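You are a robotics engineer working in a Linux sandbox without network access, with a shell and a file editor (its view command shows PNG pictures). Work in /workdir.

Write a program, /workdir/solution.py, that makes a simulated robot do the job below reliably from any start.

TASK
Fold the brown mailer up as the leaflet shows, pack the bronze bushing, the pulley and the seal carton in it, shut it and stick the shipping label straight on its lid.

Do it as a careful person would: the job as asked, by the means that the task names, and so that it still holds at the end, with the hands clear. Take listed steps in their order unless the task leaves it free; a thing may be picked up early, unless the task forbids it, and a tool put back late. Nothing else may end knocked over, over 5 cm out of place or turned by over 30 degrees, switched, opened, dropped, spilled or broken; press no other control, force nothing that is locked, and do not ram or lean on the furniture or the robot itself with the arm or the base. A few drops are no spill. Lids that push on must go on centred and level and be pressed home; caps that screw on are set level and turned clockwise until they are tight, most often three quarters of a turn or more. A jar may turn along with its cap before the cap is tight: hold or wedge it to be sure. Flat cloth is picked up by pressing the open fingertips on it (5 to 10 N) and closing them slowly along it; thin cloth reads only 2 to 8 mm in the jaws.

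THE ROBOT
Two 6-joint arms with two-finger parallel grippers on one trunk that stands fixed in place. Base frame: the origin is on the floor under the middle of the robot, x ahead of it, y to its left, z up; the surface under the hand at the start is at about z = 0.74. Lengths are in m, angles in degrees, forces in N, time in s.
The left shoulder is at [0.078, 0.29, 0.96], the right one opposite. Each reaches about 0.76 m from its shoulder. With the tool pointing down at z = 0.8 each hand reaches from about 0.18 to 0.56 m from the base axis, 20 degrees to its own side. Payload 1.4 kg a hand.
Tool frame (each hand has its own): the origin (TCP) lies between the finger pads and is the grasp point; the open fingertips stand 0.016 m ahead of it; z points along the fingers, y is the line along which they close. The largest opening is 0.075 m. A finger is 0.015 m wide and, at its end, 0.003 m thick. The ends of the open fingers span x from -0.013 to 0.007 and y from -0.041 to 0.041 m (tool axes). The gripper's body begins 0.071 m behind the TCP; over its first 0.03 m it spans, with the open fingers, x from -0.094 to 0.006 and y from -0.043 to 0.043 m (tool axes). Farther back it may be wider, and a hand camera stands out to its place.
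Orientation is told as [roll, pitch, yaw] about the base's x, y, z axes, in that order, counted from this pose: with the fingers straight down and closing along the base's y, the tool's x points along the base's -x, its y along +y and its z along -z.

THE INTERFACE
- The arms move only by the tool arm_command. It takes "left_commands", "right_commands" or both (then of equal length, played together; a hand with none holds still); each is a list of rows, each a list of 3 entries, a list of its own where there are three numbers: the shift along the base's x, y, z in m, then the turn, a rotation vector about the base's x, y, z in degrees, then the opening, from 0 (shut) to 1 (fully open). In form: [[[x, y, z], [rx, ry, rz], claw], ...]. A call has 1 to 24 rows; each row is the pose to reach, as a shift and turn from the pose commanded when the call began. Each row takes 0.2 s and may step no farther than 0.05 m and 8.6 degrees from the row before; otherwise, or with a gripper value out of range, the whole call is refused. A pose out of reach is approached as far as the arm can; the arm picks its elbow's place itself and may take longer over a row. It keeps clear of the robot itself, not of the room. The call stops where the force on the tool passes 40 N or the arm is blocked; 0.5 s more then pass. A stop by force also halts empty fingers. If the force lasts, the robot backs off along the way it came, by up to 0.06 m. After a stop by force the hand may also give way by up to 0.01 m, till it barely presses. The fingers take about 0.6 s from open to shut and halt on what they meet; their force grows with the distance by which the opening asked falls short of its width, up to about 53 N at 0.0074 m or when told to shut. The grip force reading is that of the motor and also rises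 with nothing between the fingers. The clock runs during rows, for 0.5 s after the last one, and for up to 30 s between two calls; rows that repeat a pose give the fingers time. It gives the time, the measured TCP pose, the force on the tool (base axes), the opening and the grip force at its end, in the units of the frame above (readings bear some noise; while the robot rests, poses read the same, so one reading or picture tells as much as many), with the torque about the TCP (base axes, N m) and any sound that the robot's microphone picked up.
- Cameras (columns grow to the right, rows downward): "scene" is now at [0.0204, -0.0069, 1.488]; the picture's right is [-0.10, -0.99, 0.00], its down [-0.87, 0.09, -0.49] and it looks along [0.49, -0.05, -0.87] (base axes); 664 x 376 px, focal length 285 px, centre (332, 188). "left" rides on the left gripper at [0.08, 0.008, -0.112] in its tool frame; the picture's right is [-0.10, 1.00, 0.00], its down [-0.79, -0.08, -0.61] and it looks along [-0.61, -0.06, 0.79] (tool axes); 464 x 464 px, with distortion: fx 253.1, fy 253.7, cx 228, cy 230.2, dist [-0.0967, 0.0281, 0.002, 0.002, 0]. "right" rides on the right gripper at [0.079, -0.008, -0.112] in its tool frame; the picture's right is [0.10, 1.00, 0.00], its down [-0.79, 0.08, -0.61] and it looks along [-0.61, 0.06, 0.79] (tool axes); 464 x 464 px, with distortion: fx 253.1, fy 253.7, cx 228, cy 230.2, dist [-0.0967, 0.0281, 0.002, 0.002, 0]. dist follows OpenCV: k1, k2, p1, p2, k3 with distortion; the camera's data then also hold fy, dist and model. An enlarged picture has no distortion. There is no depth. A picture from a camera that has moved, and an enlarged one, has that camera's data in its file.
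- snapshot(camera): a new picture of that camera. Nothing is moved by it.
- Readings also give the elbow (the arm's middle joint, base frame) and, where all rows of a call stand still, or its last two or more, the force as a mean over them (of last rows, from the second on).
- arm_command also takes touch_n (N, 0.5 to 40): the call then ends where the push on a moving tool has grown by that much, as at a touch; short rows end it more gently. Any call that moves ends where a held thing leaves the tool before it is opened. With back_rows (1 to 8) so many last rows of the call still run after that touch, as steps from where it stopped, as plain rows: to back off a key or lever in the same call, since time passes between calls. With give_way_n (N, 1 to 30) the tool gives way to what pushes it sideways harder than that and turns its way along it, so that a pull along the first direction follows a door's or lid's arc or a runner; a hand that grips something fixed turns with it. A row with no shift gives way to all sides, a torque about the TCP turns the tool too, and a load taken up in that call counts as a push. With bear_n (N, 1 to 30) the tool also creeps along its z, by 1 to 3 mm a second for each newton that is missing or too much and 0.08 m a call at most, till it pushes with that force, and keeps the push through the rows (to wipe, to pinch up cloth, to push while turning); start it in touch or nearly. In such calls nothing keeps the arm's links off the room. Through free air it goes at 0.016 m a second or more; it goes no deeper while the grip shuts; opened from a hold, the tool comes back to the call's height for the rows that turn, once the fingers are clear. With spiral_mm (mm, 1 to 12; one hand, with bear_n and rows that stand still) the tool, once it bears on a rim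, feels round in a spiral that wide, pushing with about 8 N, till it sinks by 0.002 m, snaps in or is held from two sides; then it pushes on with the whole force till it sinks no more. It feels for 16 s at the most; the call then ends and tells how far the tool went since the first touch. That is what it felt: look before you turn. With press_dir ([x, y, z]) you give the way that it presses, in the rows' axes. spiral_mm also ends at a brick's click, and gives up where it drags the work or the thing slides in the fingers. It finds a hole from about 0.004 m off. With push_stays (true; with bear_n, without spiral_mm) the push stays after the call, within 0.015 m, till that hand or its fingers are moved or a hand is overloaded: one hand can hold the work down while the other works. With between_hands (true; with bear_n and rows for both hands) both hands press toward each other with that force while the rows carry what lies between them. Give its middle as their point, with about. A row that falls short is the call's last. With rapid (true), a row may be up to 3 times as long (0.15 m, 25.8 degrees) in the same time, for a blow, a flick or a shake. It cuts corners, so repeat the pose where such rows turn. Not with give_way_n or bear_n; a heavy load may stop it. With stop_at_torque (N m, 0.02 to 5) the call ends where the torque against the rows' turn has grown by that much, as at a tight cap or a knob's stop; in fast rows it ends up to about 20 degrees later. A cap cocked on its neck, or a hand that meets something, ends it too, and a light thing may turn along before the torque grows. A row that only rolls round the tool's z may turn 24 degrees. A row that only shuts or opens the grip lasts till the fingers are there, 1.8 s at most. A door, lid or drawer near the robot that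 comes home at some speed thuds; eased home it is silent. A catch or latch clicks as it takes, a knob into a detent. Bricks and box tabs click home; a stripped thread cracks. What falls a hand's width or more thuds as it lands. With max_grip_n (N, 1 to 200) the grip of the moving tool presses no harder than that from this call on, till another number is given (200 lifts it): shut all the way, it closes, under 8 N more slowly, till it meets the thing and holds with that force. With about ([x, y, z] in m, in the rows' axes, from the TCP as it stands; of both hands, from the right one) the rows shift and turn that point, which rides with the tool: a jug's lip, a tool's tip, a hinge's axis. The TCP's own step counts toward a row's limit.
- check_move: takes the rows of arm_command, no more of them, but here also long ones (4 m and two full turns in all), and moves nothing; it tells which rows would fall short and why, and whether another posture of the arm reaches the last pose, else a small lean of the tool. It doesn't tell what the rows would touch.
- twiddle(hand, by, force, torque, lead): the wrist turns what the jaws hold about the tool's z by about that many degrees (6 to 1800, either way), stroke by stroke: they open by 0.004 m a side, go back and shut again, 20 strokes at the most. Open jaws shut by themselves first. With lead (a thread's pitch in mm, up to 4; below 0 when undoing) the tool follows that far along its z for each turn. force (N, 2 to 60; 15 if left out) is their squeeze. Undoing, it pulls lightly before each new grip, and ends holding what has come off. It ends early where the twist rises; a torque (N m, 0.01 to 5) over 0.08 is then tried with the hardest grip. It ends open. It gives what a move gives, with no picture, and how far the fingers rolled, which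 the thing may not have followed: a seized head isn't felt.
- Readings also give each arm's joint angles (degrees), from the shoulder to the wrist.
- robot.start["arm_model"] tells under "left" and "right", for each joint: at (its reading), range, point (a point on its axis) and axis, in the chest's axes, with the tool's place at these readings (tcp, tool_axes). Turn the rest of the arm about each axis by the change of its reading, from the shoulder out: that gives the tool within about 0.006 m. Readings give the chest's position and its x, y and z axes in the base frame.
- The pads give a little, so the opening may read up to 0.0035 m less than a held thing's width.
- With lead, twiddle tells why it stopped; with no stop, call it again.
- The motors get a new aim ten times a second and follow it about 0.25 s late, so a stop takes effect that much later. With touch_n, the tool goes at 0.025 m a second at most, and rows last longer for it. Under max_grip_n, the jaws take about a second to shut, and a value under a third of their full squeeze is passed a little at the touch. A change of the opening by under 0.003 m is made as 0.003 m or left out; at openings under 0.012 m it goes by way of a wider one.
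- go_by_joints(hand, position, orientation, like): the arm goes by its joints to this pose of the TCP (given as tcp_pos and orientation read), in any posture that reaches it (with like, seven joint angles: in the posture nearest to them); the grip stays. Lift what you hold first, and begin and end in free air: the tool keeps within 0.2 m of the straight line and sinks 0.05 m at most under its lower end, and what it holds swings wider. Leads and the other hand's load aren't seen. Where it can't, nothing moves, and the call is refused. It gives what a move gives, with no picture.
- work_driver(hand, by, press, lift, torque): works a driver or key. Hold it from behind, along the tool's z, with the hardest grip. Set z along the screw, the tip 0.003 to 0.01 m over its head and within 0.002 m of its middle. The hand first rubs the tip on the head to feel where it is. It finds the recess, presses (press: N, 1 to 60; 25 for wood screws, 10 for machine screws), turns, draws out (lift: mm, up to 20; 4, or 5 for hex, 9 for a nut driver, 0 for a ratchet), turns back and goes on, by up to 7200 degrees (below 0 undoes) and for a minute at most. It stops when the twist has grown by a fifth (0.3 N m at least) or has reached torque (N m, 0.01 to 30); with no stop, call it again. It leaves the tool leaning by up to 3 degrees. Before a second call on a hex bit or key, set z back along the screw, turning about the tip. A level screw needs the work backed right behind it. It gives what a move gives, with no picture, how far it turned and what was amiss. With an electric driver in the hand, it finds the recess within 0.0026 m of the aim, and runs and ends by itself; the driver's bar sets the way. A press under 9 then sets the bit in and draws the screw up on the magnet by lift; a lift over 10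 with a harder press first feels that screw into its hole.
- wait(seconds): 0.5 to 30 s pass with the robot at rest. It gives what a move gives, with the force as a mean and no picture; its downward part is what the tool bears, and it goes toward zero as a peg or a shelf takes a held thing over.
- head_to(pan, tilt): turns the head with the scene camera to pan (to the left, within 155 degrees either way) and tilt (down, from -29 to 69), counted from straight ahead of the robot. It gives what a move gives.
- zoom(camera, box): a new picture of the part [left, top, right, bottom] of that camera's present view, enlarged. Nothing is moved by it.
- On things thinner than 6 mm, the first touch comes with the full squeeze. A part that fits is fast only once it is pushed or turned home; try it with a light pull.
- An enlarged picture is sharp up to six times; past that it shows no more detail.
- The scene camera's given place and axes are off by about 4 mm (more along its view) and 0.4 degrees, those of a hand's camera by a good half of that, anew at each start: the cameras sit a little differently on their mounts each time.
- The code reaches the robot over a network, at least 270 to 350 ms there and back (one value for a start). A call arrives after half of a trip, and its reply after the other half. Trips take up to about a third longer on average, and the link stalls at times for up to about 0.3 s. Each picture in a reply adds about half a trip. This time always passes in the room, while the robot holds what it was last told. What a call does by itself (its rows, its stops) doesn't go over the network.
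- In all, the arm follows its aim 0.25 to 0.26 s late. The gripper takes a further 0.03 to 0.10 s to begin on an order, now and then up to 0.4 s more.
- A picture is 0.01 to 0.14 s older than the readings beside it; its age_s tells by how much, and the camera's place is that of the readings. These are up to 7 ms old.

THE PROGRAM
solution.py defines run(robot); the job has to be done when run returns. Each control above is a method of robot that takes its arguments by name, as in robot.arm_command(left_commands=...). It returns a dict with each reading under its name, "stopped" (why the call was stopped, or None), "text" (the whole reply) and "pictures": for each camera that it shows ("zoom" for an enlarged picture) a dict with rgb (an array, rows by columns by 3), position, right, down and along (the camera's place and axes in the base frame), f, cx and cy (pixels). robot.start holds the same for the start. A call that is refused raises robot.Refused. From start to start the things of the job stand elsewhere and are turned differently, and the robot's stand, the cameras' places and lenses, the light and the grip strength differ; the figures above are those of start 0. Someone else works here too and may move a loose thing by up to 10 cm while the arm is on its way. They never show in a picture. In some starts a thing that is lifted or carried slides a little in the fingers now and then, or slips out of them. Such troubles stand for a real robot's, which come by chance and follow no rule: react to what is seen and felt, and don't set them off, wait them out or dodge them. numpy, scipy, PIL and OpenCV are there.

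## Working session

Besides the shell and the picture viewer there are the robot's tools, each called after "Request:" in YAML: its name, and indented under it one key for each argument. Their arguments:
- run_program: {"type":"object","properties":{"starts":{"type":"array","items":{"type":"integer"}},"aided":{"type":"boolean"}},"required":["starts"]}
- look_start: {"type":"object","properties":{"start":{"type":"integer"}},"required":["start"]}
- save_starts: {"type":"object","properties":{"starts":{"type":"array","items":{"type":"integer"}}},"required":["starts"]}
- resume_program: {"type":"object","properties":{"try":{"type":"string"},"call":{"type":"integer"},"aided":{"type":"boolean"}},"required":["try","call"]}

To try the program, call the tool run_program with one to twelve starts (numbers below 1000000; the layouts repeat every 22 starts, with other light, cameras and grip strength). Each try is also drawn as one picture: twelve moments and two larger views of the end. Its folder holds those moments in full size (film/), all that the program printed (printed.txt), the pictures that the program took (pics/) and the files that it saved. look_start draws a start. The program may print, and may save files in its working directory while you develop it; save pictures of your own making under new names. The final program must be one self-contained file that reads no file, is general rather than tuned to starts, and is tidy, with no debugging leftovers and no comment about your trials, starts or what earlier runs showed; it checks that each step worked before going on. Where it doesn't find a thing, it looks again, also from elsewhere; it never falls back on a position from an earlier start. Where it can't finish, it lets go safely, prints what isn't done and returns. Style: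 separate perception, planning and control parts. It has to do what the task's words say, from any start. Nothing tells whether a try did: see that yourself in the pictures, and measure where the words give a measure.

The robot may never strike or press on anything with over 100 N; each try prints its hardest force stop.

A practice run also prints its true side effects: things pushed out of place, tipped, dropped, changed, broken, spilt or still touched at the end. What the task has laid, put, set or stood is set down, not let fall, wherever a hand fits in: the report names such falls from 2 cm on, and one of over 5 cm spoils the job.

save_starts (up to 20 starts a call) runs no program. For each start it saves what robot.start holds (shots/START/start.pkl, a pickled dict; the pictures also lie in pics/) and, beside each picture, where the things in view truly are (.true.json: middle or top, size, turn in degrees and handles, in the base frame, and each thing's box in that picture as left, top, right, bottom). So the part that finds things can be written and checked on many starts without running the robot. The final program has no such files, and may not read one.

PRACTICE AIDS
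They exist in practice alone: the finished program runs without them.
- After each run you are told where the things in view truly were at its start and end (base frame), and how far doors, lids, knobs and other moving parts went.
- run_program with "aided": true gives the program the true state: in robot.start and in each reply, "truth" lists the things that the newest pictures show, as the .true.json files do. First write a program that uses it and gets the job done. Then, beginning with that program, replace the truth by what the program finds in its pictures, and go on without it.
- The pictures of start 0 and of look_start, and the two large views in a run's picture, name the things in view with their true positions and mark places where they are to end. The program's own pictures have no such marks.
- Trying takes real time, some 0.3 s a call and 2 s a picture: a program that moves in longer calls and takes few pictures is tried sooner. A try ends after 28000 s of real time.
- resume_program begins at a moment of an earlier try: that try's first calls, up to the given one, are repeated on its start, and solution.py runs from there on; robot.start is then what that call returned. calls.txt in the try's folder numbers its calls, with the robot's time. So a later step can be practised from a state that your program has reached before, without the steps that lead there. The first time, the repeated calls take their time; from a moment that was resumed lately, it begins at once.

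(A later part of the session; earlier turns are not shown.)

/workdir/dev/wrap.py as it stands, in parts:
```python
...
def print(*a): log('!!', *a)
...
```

View /workdir/tmp/a.png

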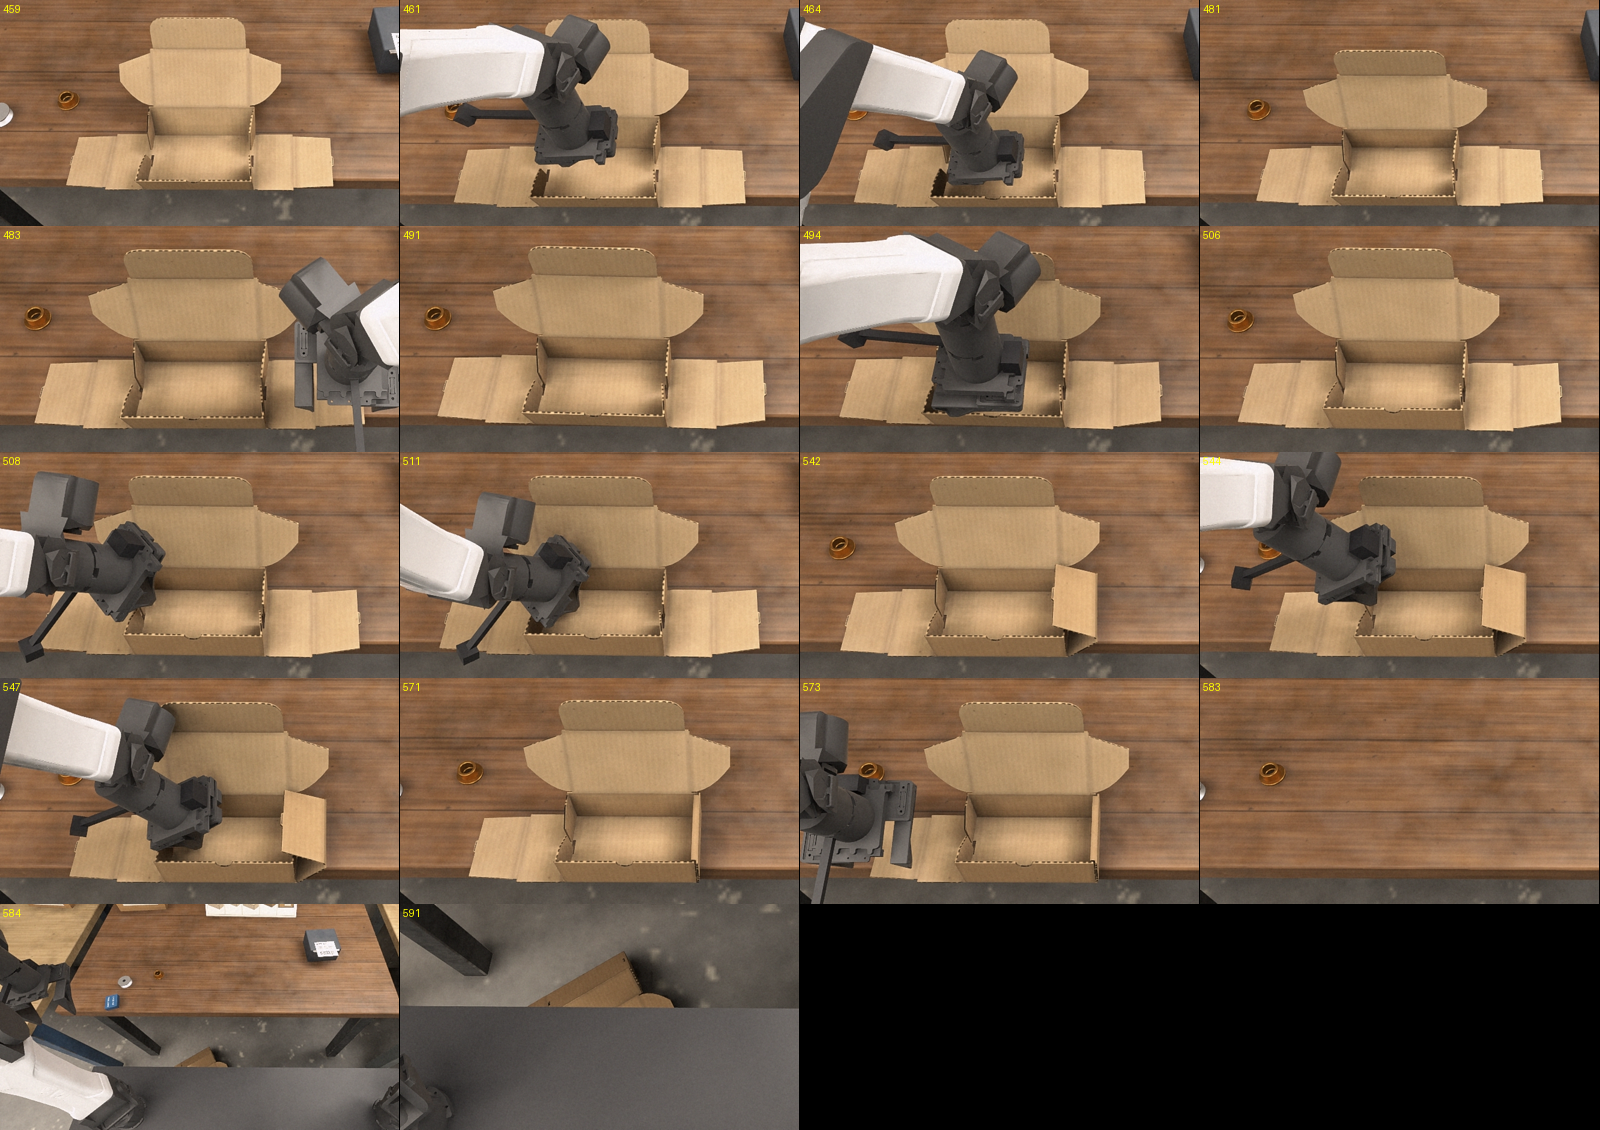

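```bash
cd /workdir && sed -n 1,330p src/70_steps.py
```

```text
# ======================================================================================
# The job, step by step
# ======================================================================================


class Job:
    def __init__(self, robot):
        self.belief = Belief()
        self.rig = Rig(robot, self.belief)
        self.eyes = Eyes(self.rig, self.belief)
        self.planner = Planner(self.rig.arms, self.belief)
        self.hands = Hands(self.rig, self.planner)
        self.doubted = {}  # sightings of things that a hand's camera did not bear out
        self.pinch_tilts = {}  # for each flap, how the jaws are tilted as they press beside it
        self.label_grip = None  # how the right hand holds the label, while it does
        self.label_pressed = False

    def steps(self):
        return [
            ("finding the mailer, the parts and the label", self.get_bearings),
            ("making room for the work", self.make_room),
            ("folding the front and back walls", self.fold_walls),
            ("folding the ears", self.fold_ears),
            ("rolling the side walls", self.roll_sides),
            ("folding the tuck flap and the wings", self.fold_lid_flaps),
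            ("packing the parts", self.pack),
            ("shutting the lid", self.shut),
            ("sticking the label on", self.label),
        ]

    @property
    def mailer(self):
        return self.belief.mailer()

    def attempt(self, goal, action, *arguments):
        """Try an action once, take the hands away and look at the mailer."""
        try:
            action(*arguments)
            self.hands.retire()
        except Failure as trouble:
            print(f"Trouble with {goal}: {trouble}")
            self.hands.recover()
        self.planner.target = None
        self.eyes.look()

    def achieve(self, goal, done, action, *arguments, tries=5):
        """Repeat an action till its goal is met."""
        for _ in range(tries):
            if done():
                return
            self.attempt(goal, action, *arguments)
        if not done():
            raise Failure(f"{goal} did not come right")

    def fold(self, crease, least, action, *arguments):
        self.achieve(f"the {crease}", lambda: self.mailer.angles[crease] > least, action, *arguments)

    def confirm(self, planned):
        """Make sure, with a hand about to touch it, that the mailer lies where the plan has it."""
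        self.eyes.glance()
        if not Stand.of(planned).holds(self.mailer, 0.008, 4):
            raise Failure("the mailer has been moved")

    def confirm_thing(self, hand, name):
        """Make sure, with the camera of the hand that is about to take it, that a thing lies where it was seen.

        A doubt is settled if the head's camera has found the thing at the same place again since.
        """
        seen, doubted = self.belief.things[name], self.doubted.get(name)
        near = self.eyes.sight_from(hand, name, seen.place, 0.03)
        if doubted is not None and np.linalg.norm(doubted.place - seen.place) < 0.006:
            return near or seen
        if near is None or np.linalg.norm(near.place - seen.place) > 0.016 or name == CARTON and abs(sin(near.yaw - seen.yaw)) > 0.25:
            self.doubted[name] = seen
            raise Failure(f"the {name} may have been moved")
        return near

    # ---------------------------------------------------------------------- finding things

    def get_bearings(self):
        self.rig.swing({hand: [rest_aim(hand)] for hand in HANDS})
        self.eyes.find_flat_blank()
        for hand in HANDS:
            self.calibrate(hand)
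        self.belief.fix_calibration()
        for name in (LABEL, *PARTS):
            self.eyes.find(name)
        self.eyes.look()

    def calibrate(self, hand):
        rig, colours = self.rig, []
        rig.swing({hand: [ready_aim(hand)]})
        for aim in calibration_aims(rig.arms[hand], rig.arms[other(hand)], self.mailer, self.belief.table, 9):
            try:
                rig.swing({hand: [aim]}, hold=3)
            except Stopped:
                rig.swing({hand: [ready_aim(hand)]}, hold=2)
                rig.resync(hand)
                continue
            colours += filter(None, [self.eyes.calibrate_with(hand)])
            if len(colours) == 6:
                break
        rig.swing({hand: [ready_aim(hand), rest_aim(hand)]})
        if len(colours) < 3:
            raise Failure(f"the {hand} hand's camera does not find the mailer")
        self.belief.colours[hand] = Colours(*np.median(colours, axis=0))

    # ---------------------------------------------------------------------- moving the mailer

    def make_room(self):
        goal = stand_for_tuck(self.belief)
        zone = work_zone(self.belief, drag_route(self.belief, goal))
        for name in sorted(PARTS, key=lambda name: -room_from(zone, self.belief.things[name].place)):
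            self.achieve(f"setting the {name} aside", lambda: self.is_aside(name, zone), self.set_aside, name, zone, tries=9)

    def drag_to(self, goal, shift=0.012, degrees=4):
        def arrived():
            return goal.holds(self.mailer, shift, degrees)

        self.achieve("dragging the blank", arrived, self.drag_along, goal, arrived, tries=8)

    def drag_along(self, goal, arrived):
        for _ in range(4):
            self.drag(*plan_leg(self.planner, goal))
            if arrived():
                return

    def drag(self, goal, aims):
        """Press two fingertips on the flat blank and lead it toward a stand."""
        rig, planned, down = self.rig, self.mailer, -DRAG_FORCE * UP
        for hand in HANDS:
            if rig.arms[hand].pose()[0][2] < TABLE_Z + 0.15:
                self.hands.travel(hand, ready_aim(hand))
        for hand, aim in aims.items():
            self.hands.travel(hand, raised(aim, DRAG_HOVER))
        self.confirm(planned)
        rig.move_together({hand: [raised(aim, 8 * MM)] for hand, aim in aims.items()}, hold=1)
        rig.move_together({hand: [aim, Aim(push=down)] for hand, aim in aims.items()}, step=5 * MM, hold=1)
        for _ in range(2):
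            paths = {hand: drag_path(aim, Stand.of(self.mailer), goal) for hand, aim in aims.items()}
            self.belief.expect_place(0.01, 3, goal[:2], goal.yaw)
            rig.move_together(paths, step=30 * MM, spin=8, hold=1)
            aims = {hand: path[-1] for hand, path in paths.items()}
            self.eyes.glance()
            if goal.holds(self.mailer, 0.008, 3) or not goal.holds(self.mailer, 0.025, 8):
                break
        tips = {hand: arm.pose()[0] for hand, arm in rig.arms.items()}
        rig.move_together({hand: [Aim(tip, push=down), Aim(), Aim(tip + 0.01 * UP)] for hand, tip in tips.items()})
        for hand, arm in rig.arms.items():
            self.hands.withdraw(hand, clear_of(arm.aim()).tip - arm.aim().tip)

    def shift_to(self, stand, within=0.012):
        self.achieve("shifting the mailer", lambda: stand.holds(self.mailer, within, 4), self.shift, stand)

    def shift(self, stand):
        """Take the mailer by its front wall and slide it to a stand."""
        planned = self.mailer
        hand, aims = plan_shift(self.planner, planned, stand)
        self.hands.travel(hand, drawn_back(aims[0], 0.05))
        self.confirm(planned)
        self.rig.approach(hand, aims[0])
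        self.hands.grip(hand, 15)
        self.belief.expect_place(0.01, 3, stand[:2], stand.yaw)
        if "front wall" in self.belief.springy:
            self.belief.expect({"front wall": 88})
        self.rig.move(hand, *[raised(aim, 4 * MM)._replace(width=0.0) for aim in aims], Aim(aims[-1].tip), hold=2)
        self.hands.release(hand)

    # ---------------------------------------------------------------------- folding

    def held_stroke(self, hand, touches, spots, force, shapes=(), sequel=lambda last: []):
        """Hold the bottom down with the other hand at one of some spots. Returns the aims of a stroke."""
        planner, planned, holder = self.planner, self.mailer, other(hand)
        aims = sum(planner.stroke(hand, touches(planned), planner.idle(holder)), [])
        aim = planner.hold(holder, [planned.at(*spot, 2.8) for spot in spots], force,
                           [planned] + [planned.folded(folds) for folds in shapes], planner.swept(hand, aims + sequel(aims[-1])))
        self.hands.hover(holder, aim)
        self.confirm(planned)
        self.hands.hold_down(holder, aim, force)
        self.eyes.glance()
        return planner.stroke(hand, touches(self.mailer))

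    def bend_up(self, crease):
        """Give a flat flap enough of a bend for a finger to get under it."""
        rig, planned, down = self.rig, self.mailer, -PINCH_FORCE * UP
        hand, pinch = plan_pinch(self.planner, planned, crease)
        self.hands.travel(hand, pinch.hovering())
        self.confirm(planned)
        pinch = pinch._replace(hinge=pinch.hinge + self.mailer.origin - planned.origin)
        wide = min(pinch.length + 0.014, JAW_SPAN)
        inward, level = -pinch.outward * (wide - pinch.length) / 2, self.pinch_tilts.get(crease, -3)
        rig.move(hand, pinch.aim(level, wide, inward + 6 * MM * UP), hold=2)
        rig.settle(hand)
        rig.move(hand, pinch.aim(level, wide, inward), Aim(push=down), step=3 * MM, hold=1)
        before = rig.arms[hand].pose()[0]
        self.belief.expect({crease: 0.42 * (pinch.tilt - 6)})
        width = self.hands.grip(hand, 12, 0.02, down)
        inward = inward + pinch.outward * (wide - width) / 2
        if width < pinch.length - 0.012:
            inner_slid = (rig.arms[hand].pose()[0] - before) @ pinch.outward > 0
            self.pinch_tilts[crease] = level + (5 if inner_slid else -3)
            raise Failure("a finger has slid over the flap")
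        lift = [pinch.aim(tilt, width, inward, down)._replace(width=None) for tilt in np.linspace(level + 3, pinch.tilt, 6)]
        rig.move(hand, *lift, spin=8, hold=1, may_slip=1)
        tip, axes = rig.arms[hand].pose()
        parting = pinch.aim(pinch.tilt, wide).tip - pinch.aim(pinch.tilt, rig.arms[hand].width).tip
        rig.move(hand, Aim(tip + parting, axes, wide, down), step=3 * MM, hold=1, may_slip=2, max_grip_n=200)
        self.hands.gripping.discard(hand)
        rig.move(hand, *self.hands.ease(hand), pinch.leaving())

    def fold_walls(self):
        self.fold("tuck flap", 12, self.bend_up_at, stand_for_tuck(self.belief), 0.025, "tuck flap")
        self.fold("front wall", 10, self.bend_up_at, stand_for_walls(self.belief), 0.015, "front wall")
        self.fold("back wall", 74, self.raise_back_wall)
        self.fold("front wall", 74, self.raise_front_wall)

    def bend_up_at(self, stand, within, crease):
        self.drag_to(stand, within, within / (3 * MM))
        self.bend_up(crease)

    def raise_back_wall(self):
        if self.mailer.angles["back wall"] < 25:
            self.drag_to(stand_for_walls(self.belief), 0.02, 5)
        spots = [(x, -24) for x in (-20, 0, 20)]
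        phases = self.held_stroke("left", back_wall_touches, spots, 20, [{"back wall": 160, "lid": -58}])
        rest = {"back wall": 92, "lid": -23, "tuck flap": 20, "left back ear": -38, "right back ear": -40}
        self.raise_wall("left", "back wall", phases, rest, self.mailer.way(-0.07, 0, 0.01))

    def raise_front_wall(self):
        spots = itertools.product((-122, -108), (20, 28))
        shapes = [{"front wall": angle} for angle in (75, 100, 130)] + [{"front wall": 158, "left front ear": -75, "right front ear": -75}]
        phases = self.held_stroke("right", front_wall_touches, spots, 22, shapes)
        self.raise_wall("right", "front wall", phases, {"front wall": 96, "left front ear": -42, "right front ear": -42})

    def raise_wall(self, hand, wall, phases, rest, away=None):
        """Swing a wall up and press it far past upright, against its ears, till the crease has set."""
        rig, mailer = self.rig, self.mailer
        entry, lift, swing, crease = phases
        self.hands.enter(hand, entry)
        self.belief.expect(rest)
        if lift:
            rig.move(hand, lift[0], step=8 * MM, hold=2)
            for aims in (lift[1:], lift[-2:], lift[-2:]):  # a fingertip that is held up goes back and comes again
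                rig.move(hand, *aims, step=9 * MM)
                if np.linalg.norm(lift[-1].tip - rig.arms[hand].pose()[0]) < 0.02:
                    break
        offset = self.hands.follow(hand, swing)
        for aim, force in zip(crease, (12, 18, 20)):
            toward = unit(aim.push)
            offset = offset - toward * (offset @ toward)
            rig.move(hand, aim._replace(tip=aim.tip + offset, push=force * toward), step=8 * MM, hold=2)
        for force in (24, 28, 32):
            rig.wait(2)
            if fold_reached(mailer, wall, rig.arms[hand].pose()[0]) > 158:
                break
            rig.move(hand, Aim(push=force * toward), hold=1)
        rig.wait(6)
        self.hands.retrace(hand, swing + crease, away)
        self.hands.let_go(other(hand))

    def fold_ears(self):
        for side, end in itertools.product(HANDS, ("back", "front")):
            self.fold(f"{side} {end} ear", 80, self.fold_ear, side, end)

    def fold_ear(self, side, end):
        ear, wall = f"{side} {end} ear", end + " wall"
        self.shift_to(stand_for_sides(self.belief), 0.02)
        self.achieve(f"easing the {wall}", lambda: self.mailer.angles[wall] < 85, self.nudge, side, end, 55, 48, 77)
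        entry, swing, crease = self.held_stroke(side, lambda mailer: ear_touches(mailer, side, end), far_spots(side), 15)
        self.hands.enter(side, entry)
        self.belief.expect({ear: 5, wall: None})
        self.hands.follow(side, swing, stride=2, limit=0.0, blocked=0.018)
        if crease:
            self.belief.expect({ear: 95, wall: 76})
            self.hands.follow(side, crease, stride=3, limit=0.0, blocked=0.024)
        self.rig.wait(1)
        self.hands.retrace(side, (swing + crease)[-7:])
        self.hands.let_go(other(side))

    def nudge(self, hand, end, x, height, goal):
        shapes = [{end + " wall": angle} for angle in (goal, (goal + self.mailer.angles[end + " wall"]) / 2)]
        entry, push = self.held_stroke(hand, lambda mailer: nudge_touches(mailer, end, SIGN[hand] * x, height, goal),
                                       far_spots(hand), 12, shapes)
        self.hands.enter(hand, entry)
        self.belief.expect({end + " wall": goal})
        self.rig.move(hand, *push, step=5 * MM, hold=2)
        self.hands.press_to(hand, push[-1], unit(push[-1].push))
        self.hands.retrace(hand, entry[-1:] + push[:1])
        self.hands.let_go(other(hand))

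    def right_wall(self, end):
        """The ears of a leaning wall stand up above the rim, in the way of a side wall's top."""
        def lean():
            return abs(self.mailer.angles[end + " wall"] - 91)

        if lean() > 5:
            self.attempt(f"righting the {end} wall", self.set_upright, end)
        self.achieve(f"righting the {end} wall", lambda: lean() < 8, self.set_upright, end, tries=4)

    def set_upright(self, end):
        if end == "front":
            self.shift(stand_for_sides(self.belief))
        else:
            self.nudge("right", end, *((55, 48, 86) if self.mailer.angles["back wall"] > 90 else (75, 35, 95)))

    def roll_sides(self):
        for side in ("right", "left"):
            self.achieve(f"the {side} side wall", lambda: self.is_rolled(side), self.roll, side)
        self.belief.hold_fast({"front wall": 90, "back wall": 90})

    def is_rolled(self, side):
        return side + " outer wall" not in self.belief.springy and self.mailer.angles[side + " outer wall"] > 80

    def bend_of(self, side):
        """The angle between a side's outer wall and its inner one."""
        return self.mailer.angles[side + " wall top"] + self.mailer.angles[side + " inner wall"]

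    def roll(self, side):
        """Stand a side up, roll its end over the ears and push it down inside till its tabs click."""
        rig, hands = self.rig, self.hands
        self.shift_to(stand_for_sides(self.belief), 0.02)
        if self.mailer.angles[side + " outer wall"] > 35 and self.bend_of(side) > 75:
            down, out = self.hook_again(side)
        else:
            down, out = self.hook(side)
        clicks = rig.clicks
        try:
            self.belief.expect({**rolled_side(side), **side_chain(side, 62, 57, 50)})
```

```bash
cd /workdir && cat src/66_hands.py
```

```text
# ======================================================================================
# Control: what the hands do
# ======================================================================================


class Hands:
    def __init__(self, rig, planner):
        self.rig, self.planner, self.arms = rig, planner, rig.arms
        self.gripping = set()
        self.holder = None  # the hand that holds the work still
        self.keeping = None  # a hand that must not let go, come what may

    def travel(self, hand, aim, hold=0):
        self.rig.swing({hand: self.planner.route(hand, aim, hand in self.gripping)}, hold)

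    def retire(self):
        """Take both hands out of the picture, the one that held the work last."""
        for hand in sorted(HANDS, key=lambda hand: hand == self.holder):
            if np.linalg.norm(self.arms[hand].aim().tip - rest_aim(hand).tip) > 0.03:
                self.travel(hand, rest_aim(hand))
            if self.arms[hand].adrift:
                self.rig.resync(hand)
        self.holder = None

    def enter(self, hand, aims):
        """Travel to the first aim and go on through the others to the last, which is next to the card."""
        self.travel(hand, aims[0])
        if len(aims) > 2:
            self.rig.move(hand, *aims[1:-1])
        self.rig.approach(hand, aims[-1])

    def follow(self, hand, aims, stride=1, limit=0.02, step=10 * MM, blocked=np.inf, offset=NO_PUSH):
        """Go through aims, taking out after every few what the soft arm has lagged. Returns the last correction."""
        for start in range(0, len(aims), stride):
            part = aims[start:start + stride]
            self.rig.move(hand, *[aim._replace(tip=aim.tip + offset) for aim in part], step=step, hold=1, may_slip=3)
            lag = part[-1].tip - self.arms[hand].pose()[0]
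            if np.linalg.norm(lag) > blocked:
                raise Failure(f"the {hand} hand is held up")
            offset = offset + 0.7 * lag
            offset = offset * min(1, limit / max(np.linalg.norm(offset), 1e-9))
        return offset

    def press_to(self, hand, aim, way):
        """Push on along a way till the fingertips have got as far as an aim."""
        beyond = 0.0
        for _ in range(4):
            lag = (aim.tip - self.arms[hand].pose()[0]) @ way
            if lag < 1.5 * MM or beyond > 0.02:
                return
            beyond += lag
            self.rig.move(hand, aim._replace(tip=aim.tip + beyond * way), step=4 * MM, hold=2)

    def retrace(self, hand, aims, away=None):
        """Go back through aims without pushing, then away, by default along the tool."""
        aims = [aim._replace(push=NO_PUSH) for aim in aims[::-1]]
        self.rig.move(hand, *aims, step=12 * MM, hold=1)
        self.withdraw(hand, -0.06 * aims[-1].axes[:, 2] if away is None else away)

    def withdraw(self, hand, way, *first):
        """After some first aims, go as much of a way as the arm's reach allows."""
        aim = self.arms[hand].aim()
        shares = [share for share in (1, 0.8, 0.6, 0.4, 0.2) if self.arms[hand].joints_for(aim.tip + share * way, aim.axes) is not None]
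        self.rig.move(hand, *first, Aim(aim.tip + max(shares, default=0) * way))

    def hover(self, hand, aim):
        self.travel(hand, clear_of(aim))

    def hold_down(self, hand, aim, force):
        self.holder = hand
        self.rig.move(hand, raised(aim, 7 * MM), hold=1)
        self.rig.move(hand, aim, Aim(push=-force * UP), step=4 * MM, hold=1)

    def relax(self, hand):
        """Stop pushing, and stay where the fingertips have got to."""
        self.rig.move(hand, Aim(self.arms[hand].pose()[0]), hold=2, may_slip=3)

    def ease(self, hand):
        """Take the sideways strain out of a hand that presses on something, so that it drags nothing as it leaves."""
        arm = self.arms[hand]
        aim = arm.aim()
        tip, axes = arm.pose()
        return [Aim(tip, axes, None, aim.push), Aim(tip, axes, None, aim.push), Aim(), Aim(tip + 8 * MM * UP)]

    def let_go(self, hand):
        aim = self.arms[hand].aim()
        self.withdraw(hand, clear_of(aim).tip - aim.tip, *self.ease(hand))

    def grip(self, hand, force, width=0.0, push=NO_PUSH):
        """Shut the fingers with a force. Returns their opening."""
        self.gripping.add(hand)
        self.rig.move(hand, Aim(width=width, push=push), hold=8, max_grip_n=force)
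        return self.arms[hand].width

    def open(self, hand, width, push=NO_PUSH):
        self.rig.move(hand, Aim(width=width, push=push), hold=2, may_slip=1, max_grip_n=200)
        self.gripping.discard(hand)

    def release(self, hand, width=0.04):
        """Stop pushing, open the fingers and draw them back."""
        self.relax(hand)
        self.open(hand, width)
        self.withdraw(hand, -0.06 * self.arms[hand].aim().axes[:, 2])

    def back_out(self, hand):
        """Get a hand clear of the work from wherever it has come to be. Returns whether it could be moved."""
        aim = Aim(*self.arms[hand].pose())
        if aim.tip[2] > TABLE_Z + 0.2:
            return True
        aside = aim._replace(axes=turn([SIGN[hand], 0, 0], 12) @ aim.axes)  # with the wrist away from the other arm
        for way in ([raised(drawn_back(aim, 0.06), 0.015)], [raised(aim, 0.05)], [aside, raised(aside, 0.07)]):
            with contextlib.suppress(Failure):
                self.rig.move(hand, aim, *way, hold=1)
                return True
        return False

    def recover(self):
        """Let go and bring both arms to rest after a move has gone wrong."""
        order, stuck = sorted(HANDS, key=lambda hand: hand == self.holder), []
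        for hand in order:
            if hand in self.gripping and hand != self.keeping:
                with contextlib.suppress(Failure):
                    self.open(hand, min(self.arms[hand].width + 0.015, JAW_SPAN))
            if not self.back_out(hand):
                stuck.append(hand)
        for hand in stuck:
            self.back_out(hand)
        for hand in order:
            for _ in range(3):
                try:
                    self.travel(hand, rest_aim(hand), hold=2)
                    self.rig.resync(hand)
                    break
                except Failure:
                    self.back_out(hand)
```

```bash
cd /workdir && sed -n 330,420p src/70_steps.py; grep -n "class Pinch" -A75 src/*.py | cut -d- -f3- | cut -c1-200
```

```text
            self.belief.expect({**rolled_side(side), **side_chain(side, 62, 57, 50)})
            hands.follow(side, down, stride=2, limit=0.0, step=5 * MM, blocked=0.022)
            self.latch(side, lambda: rig.clicks > clicks)
        finally:
            if rig.clicks > clicks:
                self.belief.hold_fast(rolled_side(side))
        hands.open(side, 0.03)
        rig.move(side, *out, may_slip=3)
        hands.let_go(other(side))

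    def hook(self, side):
        """Lift a side and press its end level over the ears. Returns the aims that take it down, and those out."""
        rig, hands = self.rig, self.hands
        first = not self.is_rolled(other(side))
        if first:
            self.right_wall("back")
        if self.mailer.angles[side + " outer wall"] < 8:
            self.achieve(f"the {side} inner wall", lambda: self.bend_of(side) > 9, self.bend_up, side + " inner wall")
            self.shift_to(stand_for_sides(self.belief), 0.02)
        for end in ("front", "back") * first:
            self.right_wall(end)
        entry, lift = self.held_stroke(side, lambda mailer: roll_touches(self.planner, mailer, side), far_spots(side), 16,
                                       sequel=lambda last: sum(roll_jaws(self.mailer, side, last), []))
        over, level, down, out = roll_jaws(self.mailer, side, lift[-1])
        hands.enter(side, entry)
        self.belief.expect(side_chain(side, 45, 10, 20))
        rig.move(side, lift[0], step=8 * MM, hold=1)
        hands.follow(side, lift[1:], stride=3, limit=0.0, step=12 * MM)
        if self.rig.arms[side].pose()[0][2] < TABLE_Z + 0.06:
            raise Failure("the finger did not get under the side")
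        rig.move(side, *over, hold=1, may_slip=3)
        hands.follow(side, over[-1:] * 2 + level, step=4 * MM)
        return down, out

    def hook_again(self, side):
        _, (above,) = self.held_stroke(side, lambda mailer: astride_touches(self.planner, mailer, side), far_spots(side), 16,
                                       sequel=lambda last: sum(roll_jaws(self.mailer, side, last), []))
        first, *standing = rehook(self.mailer, side, above.axes)
        self.hands.enter(side, [drawn_back(first, 0.05), first])
        self.rig.move(side, *standing, step=6 * MM, hold=1, may_slip=3)
        _, _, down, out = roll_jaws(self.mailer, side, above)
        return down[1:], out

    def latch(self, hand, clicked):
        """Squeeze the foot of a doubled side wall, then take it higher up and push it down, till it clicks."""
        rig, hands, arm = self.rig, self.hands, self.rig.arms[hand]

        def sink(forces):
            for force in forces:
                if not clicked() and arm.pose()[0][2] > TABLE_Z + 0.011:
                    rig.move(hand, Aim(np.r_[arm.aim().tip[:2], arm.pose()[0][2] - 4 * MM], push=-force * UP),
                             step=4 * MM, hold=1, may_slip=3)

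        sink((6, 10))
        hands.grip(hand, 25)
        for force in (11, 15, 18):
            hands.relax(hand)
            if clicked():
                return
            hands.open(hand, 0.02)
            rig.move(hand, Aim(np.r_[arm.pose()[0][:2], TABLE_Z + 0.026]), step=6 * MM, hold=1, may_slip=3)
            hands.grip(hand, force)
            sink((force + 3, force + 8, min(force + 13, 27)))
        hands.relax(hand)

    def hold_front_wall(self, hand, others):
        planned = self.mailer
        aim = plan_wall_hold(self.planner, planned, hand, others)
        self.hands.hover(hand, aim)
        self.confirm(planned)
        self.hands.holder = hand
        self.rig.approach(hand, aim._replace(push=NO_PUSH))
        self.hands.grip(hand, 30)
        self.rig.move(hand, Aim(push=aim.push), hold=1)
        self.eyes.glance()

    def fold_lid_flaps(self):
        self.fold("tuck flap", 60, self.twist, "left", plan_tuck, {"tuck flap": 71, "lid": -30})
        for side in HANDS:
            self.fold(side + " lid wing", 82, self.fold_wing, side)

    def twist(self, hand, plan, rest):
        """Take a flap of the lid in the jaws and bend it over while the other hand holds the box."""
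        self.shift_to(stand_for_lid(self.belief), 0.02)
        rig, planner, holder = self.rig, self.planner, other(hand)
        self.hold_front_wall(holder, planner.swept(hand, plan(planner, self.mailer, hand, holder_room(planner, self.mailer, holder))))
        coming, first, *bend, last = plan(planner, self.mailer, hand, None)
        self.hands.enter(hand, [coming._replace(width=0.04), first._replace(width=0.04)])
        self.belief.expect(rest)
        self.hands.grip(hand, 25)
        bend = [aim._replace(width=None) for aim in bend]
src/64_folds.py:30:class Pinch(NamedTuple):
    """One finger stands on a crease, the other takes the flat flap's edge and lifts it as the tool tilts."""
    hinge: np.ndarray
    outward: np.ndarray
    length: float
    axes: np.ndarray
    tilt: float

    def aim(self, tilt, width, shift=NO_PUSH, push=NO_PUSH):
        rotation = turn(np.cross(self.outward, UP), tilt)
        return Aim(self.hinge + shift + rotation @ self.outward * width / 2, rotation @ self.axes, width, push)

    def hovering(self):
        return drawn_back(self.aim(0, JAW_SPAN, -0.007 * self.outward), 0.045)

    def leaving(self):
        return self.aim(25, self.length, 0.06 * UP)._replace(width=None)


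PINCH_FORCE = 22.0
PINCHES = {  # spots on the crease, the way to the flap's edge, the flap's length
    "tuck flap": ([(-30, 214.2), (0, 214.2), (30, 214.2)], (0, 1), 57.6),
    "front wall": ([(-40, -51.7), (40, -51.7)], (0, -1), 62.9),
    "left inner wall": ([(-163, -28), (-163, 28)], (-1, 0), 62.6),
    "right inner wall": ([(163, -28), (163, 28)], (1, 0), 62.6),
}


def plan_pinch(planner, mailer, crease):
    """The hand and the pinch with which a flat flap is best bent up."""
    spots, outward, length = PINCHES[crease]
    outward = mailer.way(*outward, 0)
    along, options = np.cross(outward, UP), []
    for tilt, hand in itertools.product((36, 44, 52), HANDS):
        ways = list(itertools.product(spots, (-1, 1), range(-30, 46, 10)))
        pinches = [Pinch(mailer.at(*spot, 2.8), outward, length * MM, leaning(side * along, lean, side * along), tilt)
                   for spot, side, lean in ways]
        cost, number = planner.choose(
            hand,
            [[pinch.hovering()] + [pinch.aim(a, pinch.length + 4 * MM, 4 * MM * UP, -PINCH_FORCE * UP) for a in (-3, 20, tilt)]
             for pinch in pinches],
            [[mailer.folded({crease: a})] for a in (0, 0, 17, tilt - 3)], planner.idle(other(hand)),
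            np.array([(way[2] / 30) ** 2 + 2000 * max(planner.belief.table.front + 0.015 - pinch.hinge[0], 0)
                      for way, pinch in zip(ways, pinches)]),
        )
        options.append((cost + (52 - tilt) / 6, hand, pinches[number]))
    return best_option(options)


def best_option(options):
    """The hand and the plan of the cheapest of some options."""
    cost, hand, plan = min(options, key=lambda option: option[0])
    require_room(hand, cost)
    return hand, plan


def back_wall_touches(mailer):
    """Entry, lift, swing and over-bending: the finger goes under the tuck flap and the lid to the wall.

    A leading corner would catch in the tuck flap's crease, so the finger crosses that on its flat back, like a ski.
    """
    start, lid, tuck = (mailer.angles[crease] for crease in ("back wall", "lid", "tuck flap"))
    brushed = {"left lid wing": 25, "left back ear": 25}

    def arc(angle):
        shape = {"back wall": max(angle, start), "lid": min(lid, 90 - angle), **(brushed if angle < 120 and start < 25 else {})}
        return touch_on(mailer, "back wall", (-72, 106), {"back wall": angle}, 0.025 * angle + 0.2, [shape])

    entry, lift = coming_to(arc(min(start - 14, 50))), []
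    if start < 25:
        entry = coming_to(Touch(mailer.at(-90, 262, 6), [mailer]), 0.05)[::4]
        lift = [Touch(mailer.at(-64, 260, 6), [mailer])] + [
            touch_on(mailer, "tuck flap", (-60, 252), {"back wall": a, "lid": 0.45 * a, "tuck flap": tuck + a, **brushed}, 0.3)
            for a in (10, 20, 30)
        ] + [touch_on(mailer, "lid", (-70, 165), {"back wall": 42, "lid": 12, **brushed}, 0.7)]
        backs = ATTITUDES[:, :, 0]
```

```bash
cd /workdir && cat src/50_rig.py; cat dev/mk.py
```

```text
# ======================================================================================
# Control: moving the fingertips to true poses with soft arms
# ======================================================================================

NO_PUSH = np.zeros(3)
ROWS_PER_CALL = 24


class Stopped(Failure):
    """The robot ended a move early."""


def row_of(stop):
    """The number of the row in which a call was stopped."""
    found = re.search(r"row (\d+)", stop)
    return int(found[1]) if found else 1


class Aim(NamedTuple):
    """A waypoint of the fingertips' middle. What is None stays as it was; a push must be repeated."""
    tip: np.ndarray = None
    axes: np.ndarray = None
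    width: float = None
    push: np.ndarray = NO_PUSH


def raised(aim, height):
    return aim._replace(tip=aim.tip + height * UP)


def drawn_back(aim, distance):
    return aim._replace(tip=aim.tip - distance * aim.axes[:, 2])


class Row(NamedTuple):
    """One step of an arm: the joint readings wanted and the command that brings them about."""
    wanted: np.ndarray
    command: np.ndarray
    width: float
    push: np.ndarray
    sliding: np.ndarray  # which way each joint last slid, -1 to 1


class Arm:
    def __init__(self, hand, belief, reply):
        self.hand, self.chain, self.belief = hand, CHAINS[hand], belief
        self.read(reply)
        self.row = Row(self.joints, self.joints, min(self.width, JAW_SPAN), NO_PUSH, np.zeros(6))
        self.adrift = False  # whether a stop has left the robot's command to this arm uncertain

    def read(self, reply):
        self.joints = np.delete(reply[self.hand + "_joint angles"], 2) * DEG
        self.width = reply[self.hand + "_gripper_width"]
        self.force = np.array(reply[self.hand + "_contact_force"])

    def stay_here(self):
        self.row = Row(self.joints, self.joints, self.row.width, NO_PUSH, np.zeros(6))
        self.adrift = True

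    def errors(self, joints, push):
        """True joint angles less those read, while the fingertips push with a force."""
        bending = self.belief.mean[FLEX[self.hand]] * self.chain.push_torques(joints, push)
        return self.belief.joint_errors(self.hand, joints) - bending

    def pose_at(self, joints, push=NO_PUSH):
        tip, axes = self.chain.tip(joints + self.errors(joints, push))
        return tip + self.belief.mean[BASE_SHIFT[self.hand]], axes

    def pose(self):
        """Where the fingertips are."""
        return self.pose_at(self.joints, self.row.push)

    def aim(self):
        """Where the fingertips were last sent."""
        return Aim(*self.pose_at(self.row.wanted, self.row.push), self.row.width, self.row.push)

    def postures(self, tips, axes):
        """About the joint readings for many poses at once."""
        return self.chain.solve(tips - self.belief.mean[BASE_SHIFT[self.hand]], axes) - self.belief.mean[OFFSETS[self.hand]]

    def poses(self, joints):
        """About the fingertips' poses for many joint readings at once."""
        tips, axes = self.chain.tips(joints + self.belief.mean[OFFSETS[self.hand]])
        return tips + self.belief.mean[BASE_SHIFT[self.hand]], axes

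    def joints_for(self, tip, axes, push=NO_PUSH):
        """The joint readings at which the fingertips truly have a pose, or None."""
        true = self.chain.solve(tip - self.belief.mean[BASE_SHIFT[self.hand]], axes)
        if np.isnan(true).any():
            return None
        joints = true - self.errors(true - self.errors(true, push), push)
        return joints if self.chain.margin(joints) > 0 else None

    def balls(self, joints=None, width=None):
        """The room that the arm takes up, now or at other readings."""
        joints, width = self.joints if joints is None else joints, self.width if width is None else width
        return self.chain.balls(joints + self.errors(joints, NO_PUSH), width) + np.r_[self.belief.mean[BASE_SHIFT[self.hand]], 0]

    def row_after(self, last, wanted, width, push):
        sliding = np.clip(last.sliding + (wanted - last.wanted) / (0.25 * DEG), -1, 1)
        command = wanted + sliding * self.chain.friction(wanted) + self.chain.push_torques(wanted, push) / SERVO_STIFFNESS
        return Row(wanted, command, width, push, sliding)

    def line(self, last, start, end, count):
        """Rows along a straight line between two aims."""
        rows, swing = [], log_rot(end.axes @ start.axes.T)
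        for share in np.arange(1, count + 1) / count:
            tip, push = start.tip + share * (end.tip - start.tip), start.push + share * (end.push - start.push)
            wanted = self.joints_for(tip, exp_rot(share * swing) @ start.axes, push)
            if wanted is None:
                raise Failure(f"the {self.hand} hand cannot reach {np.round(tip, 3)}")
            last = self.row_after(last, wanted, start.width + share * (end.width - start.width), push)
            rows.append(last)
        return rows

    def sweep(self, last, wanted, width):
        """Rows along a straight line of the joints."""
        first, count = last, int(np.abs(wanted - last.wanted).max() / (6 * DEG)) + 1
        rows = []
        for share in np.arange(1, count + 1) / count:
            last = self.row_after(last, first.wanted + share * (wanted - first.wanted), width, NO_PUSH)
            rows.append(last)
        return rows

    def miss(self):
        """From the fingertips to their aim, along the tool's axes."""
        tip, axes = self.pose()
        return (self.aim().tip - tip) @ axes

    def correction(self):
        """A row that takes out, with the wrist, what the sticking of the joints has left across the tool."""
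        row, change = self.row, np.zeros(6)
        slopes = self.chain.tip_slopes(self.joints)[3:5] @ self.pose()[1][:, :2]
        change[3:5] = np.linalg.solve(slopes @ slopes.T + 1e-4 * np.eye(2), slopes @ self.miss()[:2])
        moved = np.abs(change) > 0.15 * DEG
        onward = moved & (change * row.sliding > 0)
        command = np.where(onward, row.command + change, row.command)
        command = np.where(moved & ~onward, self.joints + change + np.sign(change) * self.chain.friction(self.joints), command)
        return row._replace(command=command, sliding=np.where(moved, np.sign(change), row.sliding))

    def step_between(self, first, second):
        """The shift and turn (degrees) of the commanded TCP from one row to another."""
        (start, start_axes), (end, end_axes) = (self.chain.forward(row.command)[:2] for row in (first, second))
        return end - start, log_rot(end_axes @ start_axes.T) / DEG


class Rig:
    """The robot's controls, in true poses."""

    def __init__(self, robot, belief):
        self.robot = robot
        self.arms = {hand: Arm(hand, belief, robot.start) for hand in HANDS}
        self.clicks = 0

    def call(self, control, **arguments):
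        try:
            reply = getattr(self.robot, control)(**arguments)
        except self.robot.Refused as refusal:
            raise Stopped(str(refusal))
        for arm in self.arms.values():
            arm.read(reply)
        self.clicks += "click" in str(reply.get("heard"))
        return reply

    def play(self, rows, hold=0, may_slip=0, **options):
        """Run rows for one or both hands, then rest for some more."""
        count = max(map(len, rows.values())) + hold
        rows = {hand: self.led(hand_rows + hand_rows[-1:] * (count - len(hand_rows))) for hand, hand_rows in rows.items()}
        steps = self.shortened([self.arms[hand] for hand in rows], zip(*rows.values()))
        while steps:
            part, steps = steps[:ROWS_PER_CALL], steps[ROWS_PER_CALL:]
            done = [[self.arms[hand].row for hand in rows]] + part
            reply = self.send(dict(zip(rows, zip(*part))), options)
            trouble = reply["stopped"] or next((f"{key}: {reply[key]}" for key in reply if "reach" in key), None)
            if trouble:
                number = min(row_of(trouble), len(part))
                left = dict(zip(rows, map(list, zip(*done[number:] + steps))))
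                left = {hand: left.get(hand, [arm.row]) for hand, arm in self.arms.items()}
                for hand, row in zip(rows, done[number - 1]):
                    self.arms[hand].row = row
                for hand in self.arms if reply["stopped"] else rows:
                    self.arms[hand].stay_here()
                if may_slip and "held thing left" in trouble:
                    return self.play(left, 1, may_slip - 1, **options)
                raise Stopped(trouble)
        return reply

    def send(self, rows, options):
        commands = {
            hand + "_commands": [
                [*(v.tolist() for v in self.arms[hand].step_between(self.arms[hand].row, row)), float(np.clip(row.width / JAW_SPAN, 0, 1))]
                for row in hand_rows
            ]
            for hand, hand_rows in rows.items()
        }
        reply = self.call("arm_command", **commands, **options)
        for hand, hand_rows in rows.items():
            self.arms[hand].row = hand_rows[-1]
        return reply

    @staticmethod
    def led(rows):
        """The same rows with the slow wrist joints commanded a little early."""
        return [a._replace(command=a.command + WRIST_DELAY * (b.wanted - a.wanted)) for a, b in zip(rows, rows[1:] + rows[-1:])]

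    @staticmethod
    def shortened(arms, steps):
        """The same steps, with those divided that are longer than the robot allows."""
        result, last = [], [arm.row for arm in arms]
        for step in steps:
            sizes = [arm.step_between(a, b) for arm, a, b in zip(arms, last, step)]
            count = 1 + int(max(max(np.linalg.norm(shift) / 0.046, np.linalg.norm(swing) / 8.0) for shift, swing in sizes))
            for share in np.arange(1, count + 1) / count:
                result.append([b._replace(command=a.command + share * (b.command - a.command)) for a, b in zip(last, step)])
            last = step
        return result

    def move_together(self, paths, step=20 * MM, spin=5.0, hold=0, **options):
        """Lead the hands through equally many aims, in straight lines of at most step and spin a row."""
        starts = {hand: self.arms[hand].aim() for hand in paths}
        rows = {hand: [self.arms[hand].row] for hand in paths}
        for aims in zip(*paths.values()):
            ends, count = {}, 1
            for (hand, start), aim in zip(starts.items(), aims):
                end = ends[hand] = Aim(*(old if new is None else new for old, new in zip(start, aim)))
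                count = max(count, np.linalg.norm(end.tip - start.tip) / step, np.linalg.norm(end.push - start.push) / 4,
                            np.linalg.norm(log_rot(end.axes @ start.axes.T)) / DEG / spin)
            for hand in paths:
                rows[hand] += self.arms[hand].line(rows[hand][-1], starts[hand], ends[hand], int(np.ceil(count - 0.01)))
            starts = ends
        return self.play({hand: rows[hand][1:] for hand in paths}, hold, **options)

    def move(self, hand, *aims, **options):
        return self.move_together({hand: aims}, **options)

    def approach(self, hand, aim):
        """Go to an aim next to something, slowly at the last, and settle there."""
        way = aim.tip - self.arms[hand].aim().tip
        if np.linalg.norm(way) > 0.02:
            self.move(hand, aim._replace(tip=aim.tip - 0.015 * unit(way)))
        self.move(hand, aim, step=5 * MM, hold=2)
        self.settle(hand)

    def swing(self, routes, hold=0):
        """Take hands through free air by way of far-off aims, joint by joint."""
        rows = {}
        for hand, aims in routes.items():
            arm = self.arms[hand]
            rows[hand] = [arm.row]
            for aim in aims:
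                wanted, last = arm.joints_for(aim.tip, aim.axes), rows[hand][-1]
                if wanted is None:
                    raise Failure(f"the {hand} hand cannot reach {np.round(aim.tip, 3)}")
                rows[hand] += [last] + arm.sweep(last, wanted, last.width if aim.width is None else aim.width)
        self.play({hand: hand_rows[2:] for hand, hand_rows in rows.items()}, hold)

    def settle(self, *hands, within=1.2 * MM, tries=3):
        """Work hands that hang free closer to their aims."""
        for _ in range(tries):
            arms = [self.arms[hand] for hand in hands]
            rows = {arm.hand: [arm.correction()] for arm in arms if np.linalg.norm(arm.miss()[:2]) > within}
            if not rows:
                return
            self.play(rows, hold=1)

    def view(self, name, box=None):
        """A new picture of a camera, or of a part of its field."""
        if box is None:
            picture = self.robot.snapshot(camera=name)["pictures"][name]
        else:
            picture = self.robot.zoom(camera=name, box=[int(round(side)) for side in box])["pictures"]["zoom"]
        return View(name, picture, {hand: arm.joints for hand, arm in self.arms.items()},
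                    {hand: arm.width for hand, arm in self.arms.items()})

    def turn_head(self, pan, tilt):
        self.call("head_to", pan=pan, tilt=tilt)

    def wait(self, seconds):
        self.call("wait", seconds=seconds)

    def resync(self, hand):
        """After a stop, make the robot's command to a free arm agree with the arm's readings again."""
        reply, arm = self.call("wait", seconds=0.5), self.arms[hand]
        arm.stay_here()
        self.call("go_by_joints", hand=hand, position=list(reply[hand + "_tcp_pos"]),
                  orientation=list(reply[hand + "_orientation"]), like=list(reply[hand + "_joint angles"]))
        arm.adrift = False
"python3 dev/mk.py LAST_STEP [RUN MARK] : builds a logging solution.py;  python3 dev/mk.py final : the plain program"
import sys,glob,pickle
def plain(): return ''.join(open(f).read() for f in sorted(glob.glob('/workdir/src/*.py')))
def source(last): return plain()+open('/workdir/dev/wrap.py').read()+'LAST=%s\n'%last
def blob(run,mark):
    d=(glob.glob('/workdir/runs/%s'%run)+glob.glob('/workdir/runs/%s_*'%run))[0]; return d,pickle.load(open(d+'/marks.pkl','rb'))[mark]
if __name__=='__main__':
    s=plain() if sys.argv[1]=='final' else source(sys.argv[1])
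    if len(sys.argv)>2:
        d,b=blob(*sys.argv[2:4]); s+='\nRESUME='+repr(b)+'\n'; print(d.split('/')[-1],'call',sys.argv[3])
    if len(sys.argv)>4: s+=open(sys.argv[4]).read()
    compile(s,'solution.py','exec'); open('/workdir/solution.py','w').write(s)
```

```bash
cd /workdir && cat > dev/probe.py <<'EOF'
import numpy as np
def run(robot):
    print(robot.start.get("text"))
    for box in BOXES:
        r = robot.zoom(camera="scene", box=box)
    for t in r.get("truth") or []:
        print({k: v for k, v in t.items() if k != "box"})
    robot.snapshot(camera=HAND)
    robot.snapshot(camera="scene")
EOF
(cat dev/probe.py; echo 'BOXES=[[130,130,450,340]]; HAND="left"') > solution.py; cat runs/128_start640/pics/573_zoom.json | head -c 600
```

```text
{"position": [0.0257, -0.0001, 1.4934], "right": [-0.001, -1.0, 0.0], "down": [-0.8289, 0.0008, -0.5594], "along": [0.5594, -0.0006, -0.8289], "f": 957.7, "cx": 539.0, "cy": 155.2, "age_s": 0.021}
```

Request:
resume_program:
  try: "128_start640"
  call: 524
  aided: true

```text
start 640: the program ran to its end; ended at 1295 s after 3 calls; force stops 1, the hardest at 40 N; side effects: none; picture: runs/129_start640/film.png
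truly, at the start (base frame, m): brown mailer middle [0.478, 0.126, 0.741], turned -74.0 degrees; bronze bushing middle [0.454, 0.378, 0.749], turned 12.0 degrees; brown mailer inside top [0.482, 0.127, 0.743], turned -74.0 degrees; pulley middle [0.49, 0.513, 0.748], turned -51.0 degrees; seal carton middle [0.612, 0.481, 0.748], turned -83.0 degrees; shipping label middle [0.601, -0.25, 0.815], turned -85.0 degrees; brown mailer left inner wall middle [0.424, 0.312, 0.741], turned to -0.0 degrees (shut 90.0, open 0.0); brown mailer left wall top middle [0.434, 0.279, 0.741], turned to -0.0 degrees (shut 90.0, open 0.0); brown mailer right front ear middle [0.431, -0.005, 0.741], turned to -0.0 degrees (shut 90.0, open 0.0); brown mailer front wall middle [0.399, 0.103, 0.741], turned to 0.0 degrees (shut 90.0, open 0.0); brown mailer left outer wall middle [0.443, 0.246, 0.741], turned to -0.0 degrees (shut 90.0, open 0.0); brown mailer left front ear middle [0.368, 0.211, 0.741], turned to -0.0 degrees (shut 90.0, open 0.0); brown mailer left back ear middle [0.525, 0.257, 0.741], turned to 0.0 degrees (shut 90.0, open 0.0); brown mailer right outer wall middle [0.513, 0.006, 0.741], turned to -0.0 degrees (shut 90.0, open 0.0); brown mailer right wall top middle [0.523, -0.028, 0.741], turned to -0.0 degrees (shut 90.0, open 0.0); brown mailer right inner wall middle [0.532, -0.06, 0.741], turned to -0.0 degrees (shut 90.0, open 0.0)
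truly, at the end (base frame, m): brown mailer middle [0.379, 0.381, 0.081], turned -58.0 degrees; bronze bushing middle [0.526, 0.397, 0.749], turned 12.0 degrees; brown mailer inside top [0.376, 0.379, 0.083], turned -58.0 degrees; pulley middle [0.49, 0.513, 0.748], turned -51.0 degrees; seal carton middle [0.404, 0.531, 0.748], turned 17.0 degrees; shipping label middle [0.601, -0.25, 0.815], turned -85.0 degrees
truly, parts that move: brown mailer left inner wall turns from 90 (shut) to 0 (open) degrees: -0 at the start, -0 to 36.4 on the way, 13.4 at the end; brown mailer left wall top turns from 90 (shut) to 0 (open) degrees: -0 at the start, -0.3 to 0.7 on the way, -0.3 at the end; brown mailer right front ear turns from 90 (shut) to 0 (open) degrees: -0 at the start, -77.6 to 172 on the way, 89.5 at the end; brown mailer front wall turns from 90 (shut) to 0 (open) degrees: 0 at the start, 0 to 162.6 on the way, 89.9 at the end; brown mailer left outer wall turns from 90 (shut) to 0 (open) degrees: -0 at the start, -0.5 to 0.9 on the way, -0.3 at the end; brown mailer left front ear turns from 90 (shut) to 0 (open) degrees: -0 at the start, -77.6 to 172 on the way, 94.5 at the end; brown mailer left back ear turns from 90 (shut) to 0 (open) degrees: 0 at the start, -59.2 to 171.8 on the way, 90.5 at the end; brown mailer right outer wall turns from 90 (shut) to 0 (open) degrees: -0 at the start, -0.1 to 90.6 on the way, 89.6 at the end
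time_s: 1293.5
left_tcp_pos: [0.3663, 0.3163, 0.8282]
left_orientation: [27.7, -18.1, -8.7]
left_contact_force: [-0.2, -0.5, -2.2]
left_ft_torque: [0.02, 0.0, 0.03]
left_gripper_width: 0.0747
left_gripper_force: 0.1
left_joint angles: [11.6, 13.9, 0.0, 130.3, 19.2, 118.6, 3.1]
left_elbow: [0.1421, 0.2829, 1.2161]
right_tcp_pos: [0.2591, -0.5074, 0.9726]
right_orientation: [0.7, -3.2, -22.9]
right_contact_force: [1.7, -1.2, 1.0]
right_ft_torque: [-0.03, -0.01, -0.02]
right_gripper_width: 0.03
right_gripper_force: 0.1
right_joint angles: [-44.0, 9.7, 0.0, 95.2, 72.3, 88.2, -21.1]
right_elbow: [0.1059, -0.345, 1.22]
left joints allow a turn about the tool's z of: [120.0, -120.0]
chest position: [0.0001, -0.0001, 0.9601]
chest axes: [[1.0, 0.0, 0.0], [0.0, 1.0, 0.0], [0.0, 0.0, 1.0]]
head pan, tilt: [-0.1, 56.0]
heard: thud
stops so far: 1, the hardest at 40 N
{'name': 'brown mailer', 'centre': [0.486, 0.329, 0.106], 'size': [0.186, 0.103, 0.003], 'yaw': -75.0, 'tilt': 85, 'foot_top_z': [0.002, 0.211]}
{'name': 'bronze bushing', 'centre': [0.526, 0.397, 0.749], 'size': [0.039, 0.039, 0.018], 'yaw': 12.0, 'tilt': 0, 'foot_top_z': [0.74, 0.758]}
{'name': 'brown mailer inside', 'top': [0.486, 0.326, 0.109], 'size': [0.142, 0.076], 'yaw': -75.0}
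{'name': 'pulley', 'centre': [0.49, 0.513, 0.748], 'size': [0.042, 0.042, 0.017], 'yaw': -51.0, 'tilt': 0, 'foot_top_z': [0.74, 0.757]}
{'name': 'seal carton', 'centre': [0.404, 0.531, 0.748], 'size': [0.05, 0.04, 0.017], 'yaw': 17.0, 'tilt': 0, 'foot_top_z': [0.74, 0.757]}
{'name': 'shipping label', 'centre': [0.601, -0.25, 0.815], 'size': [0.076, 0.07, 0.0], 'yaw': -85.0, 'tilt': 0, 'foot_top_z': [0.815, 0.816]}
```

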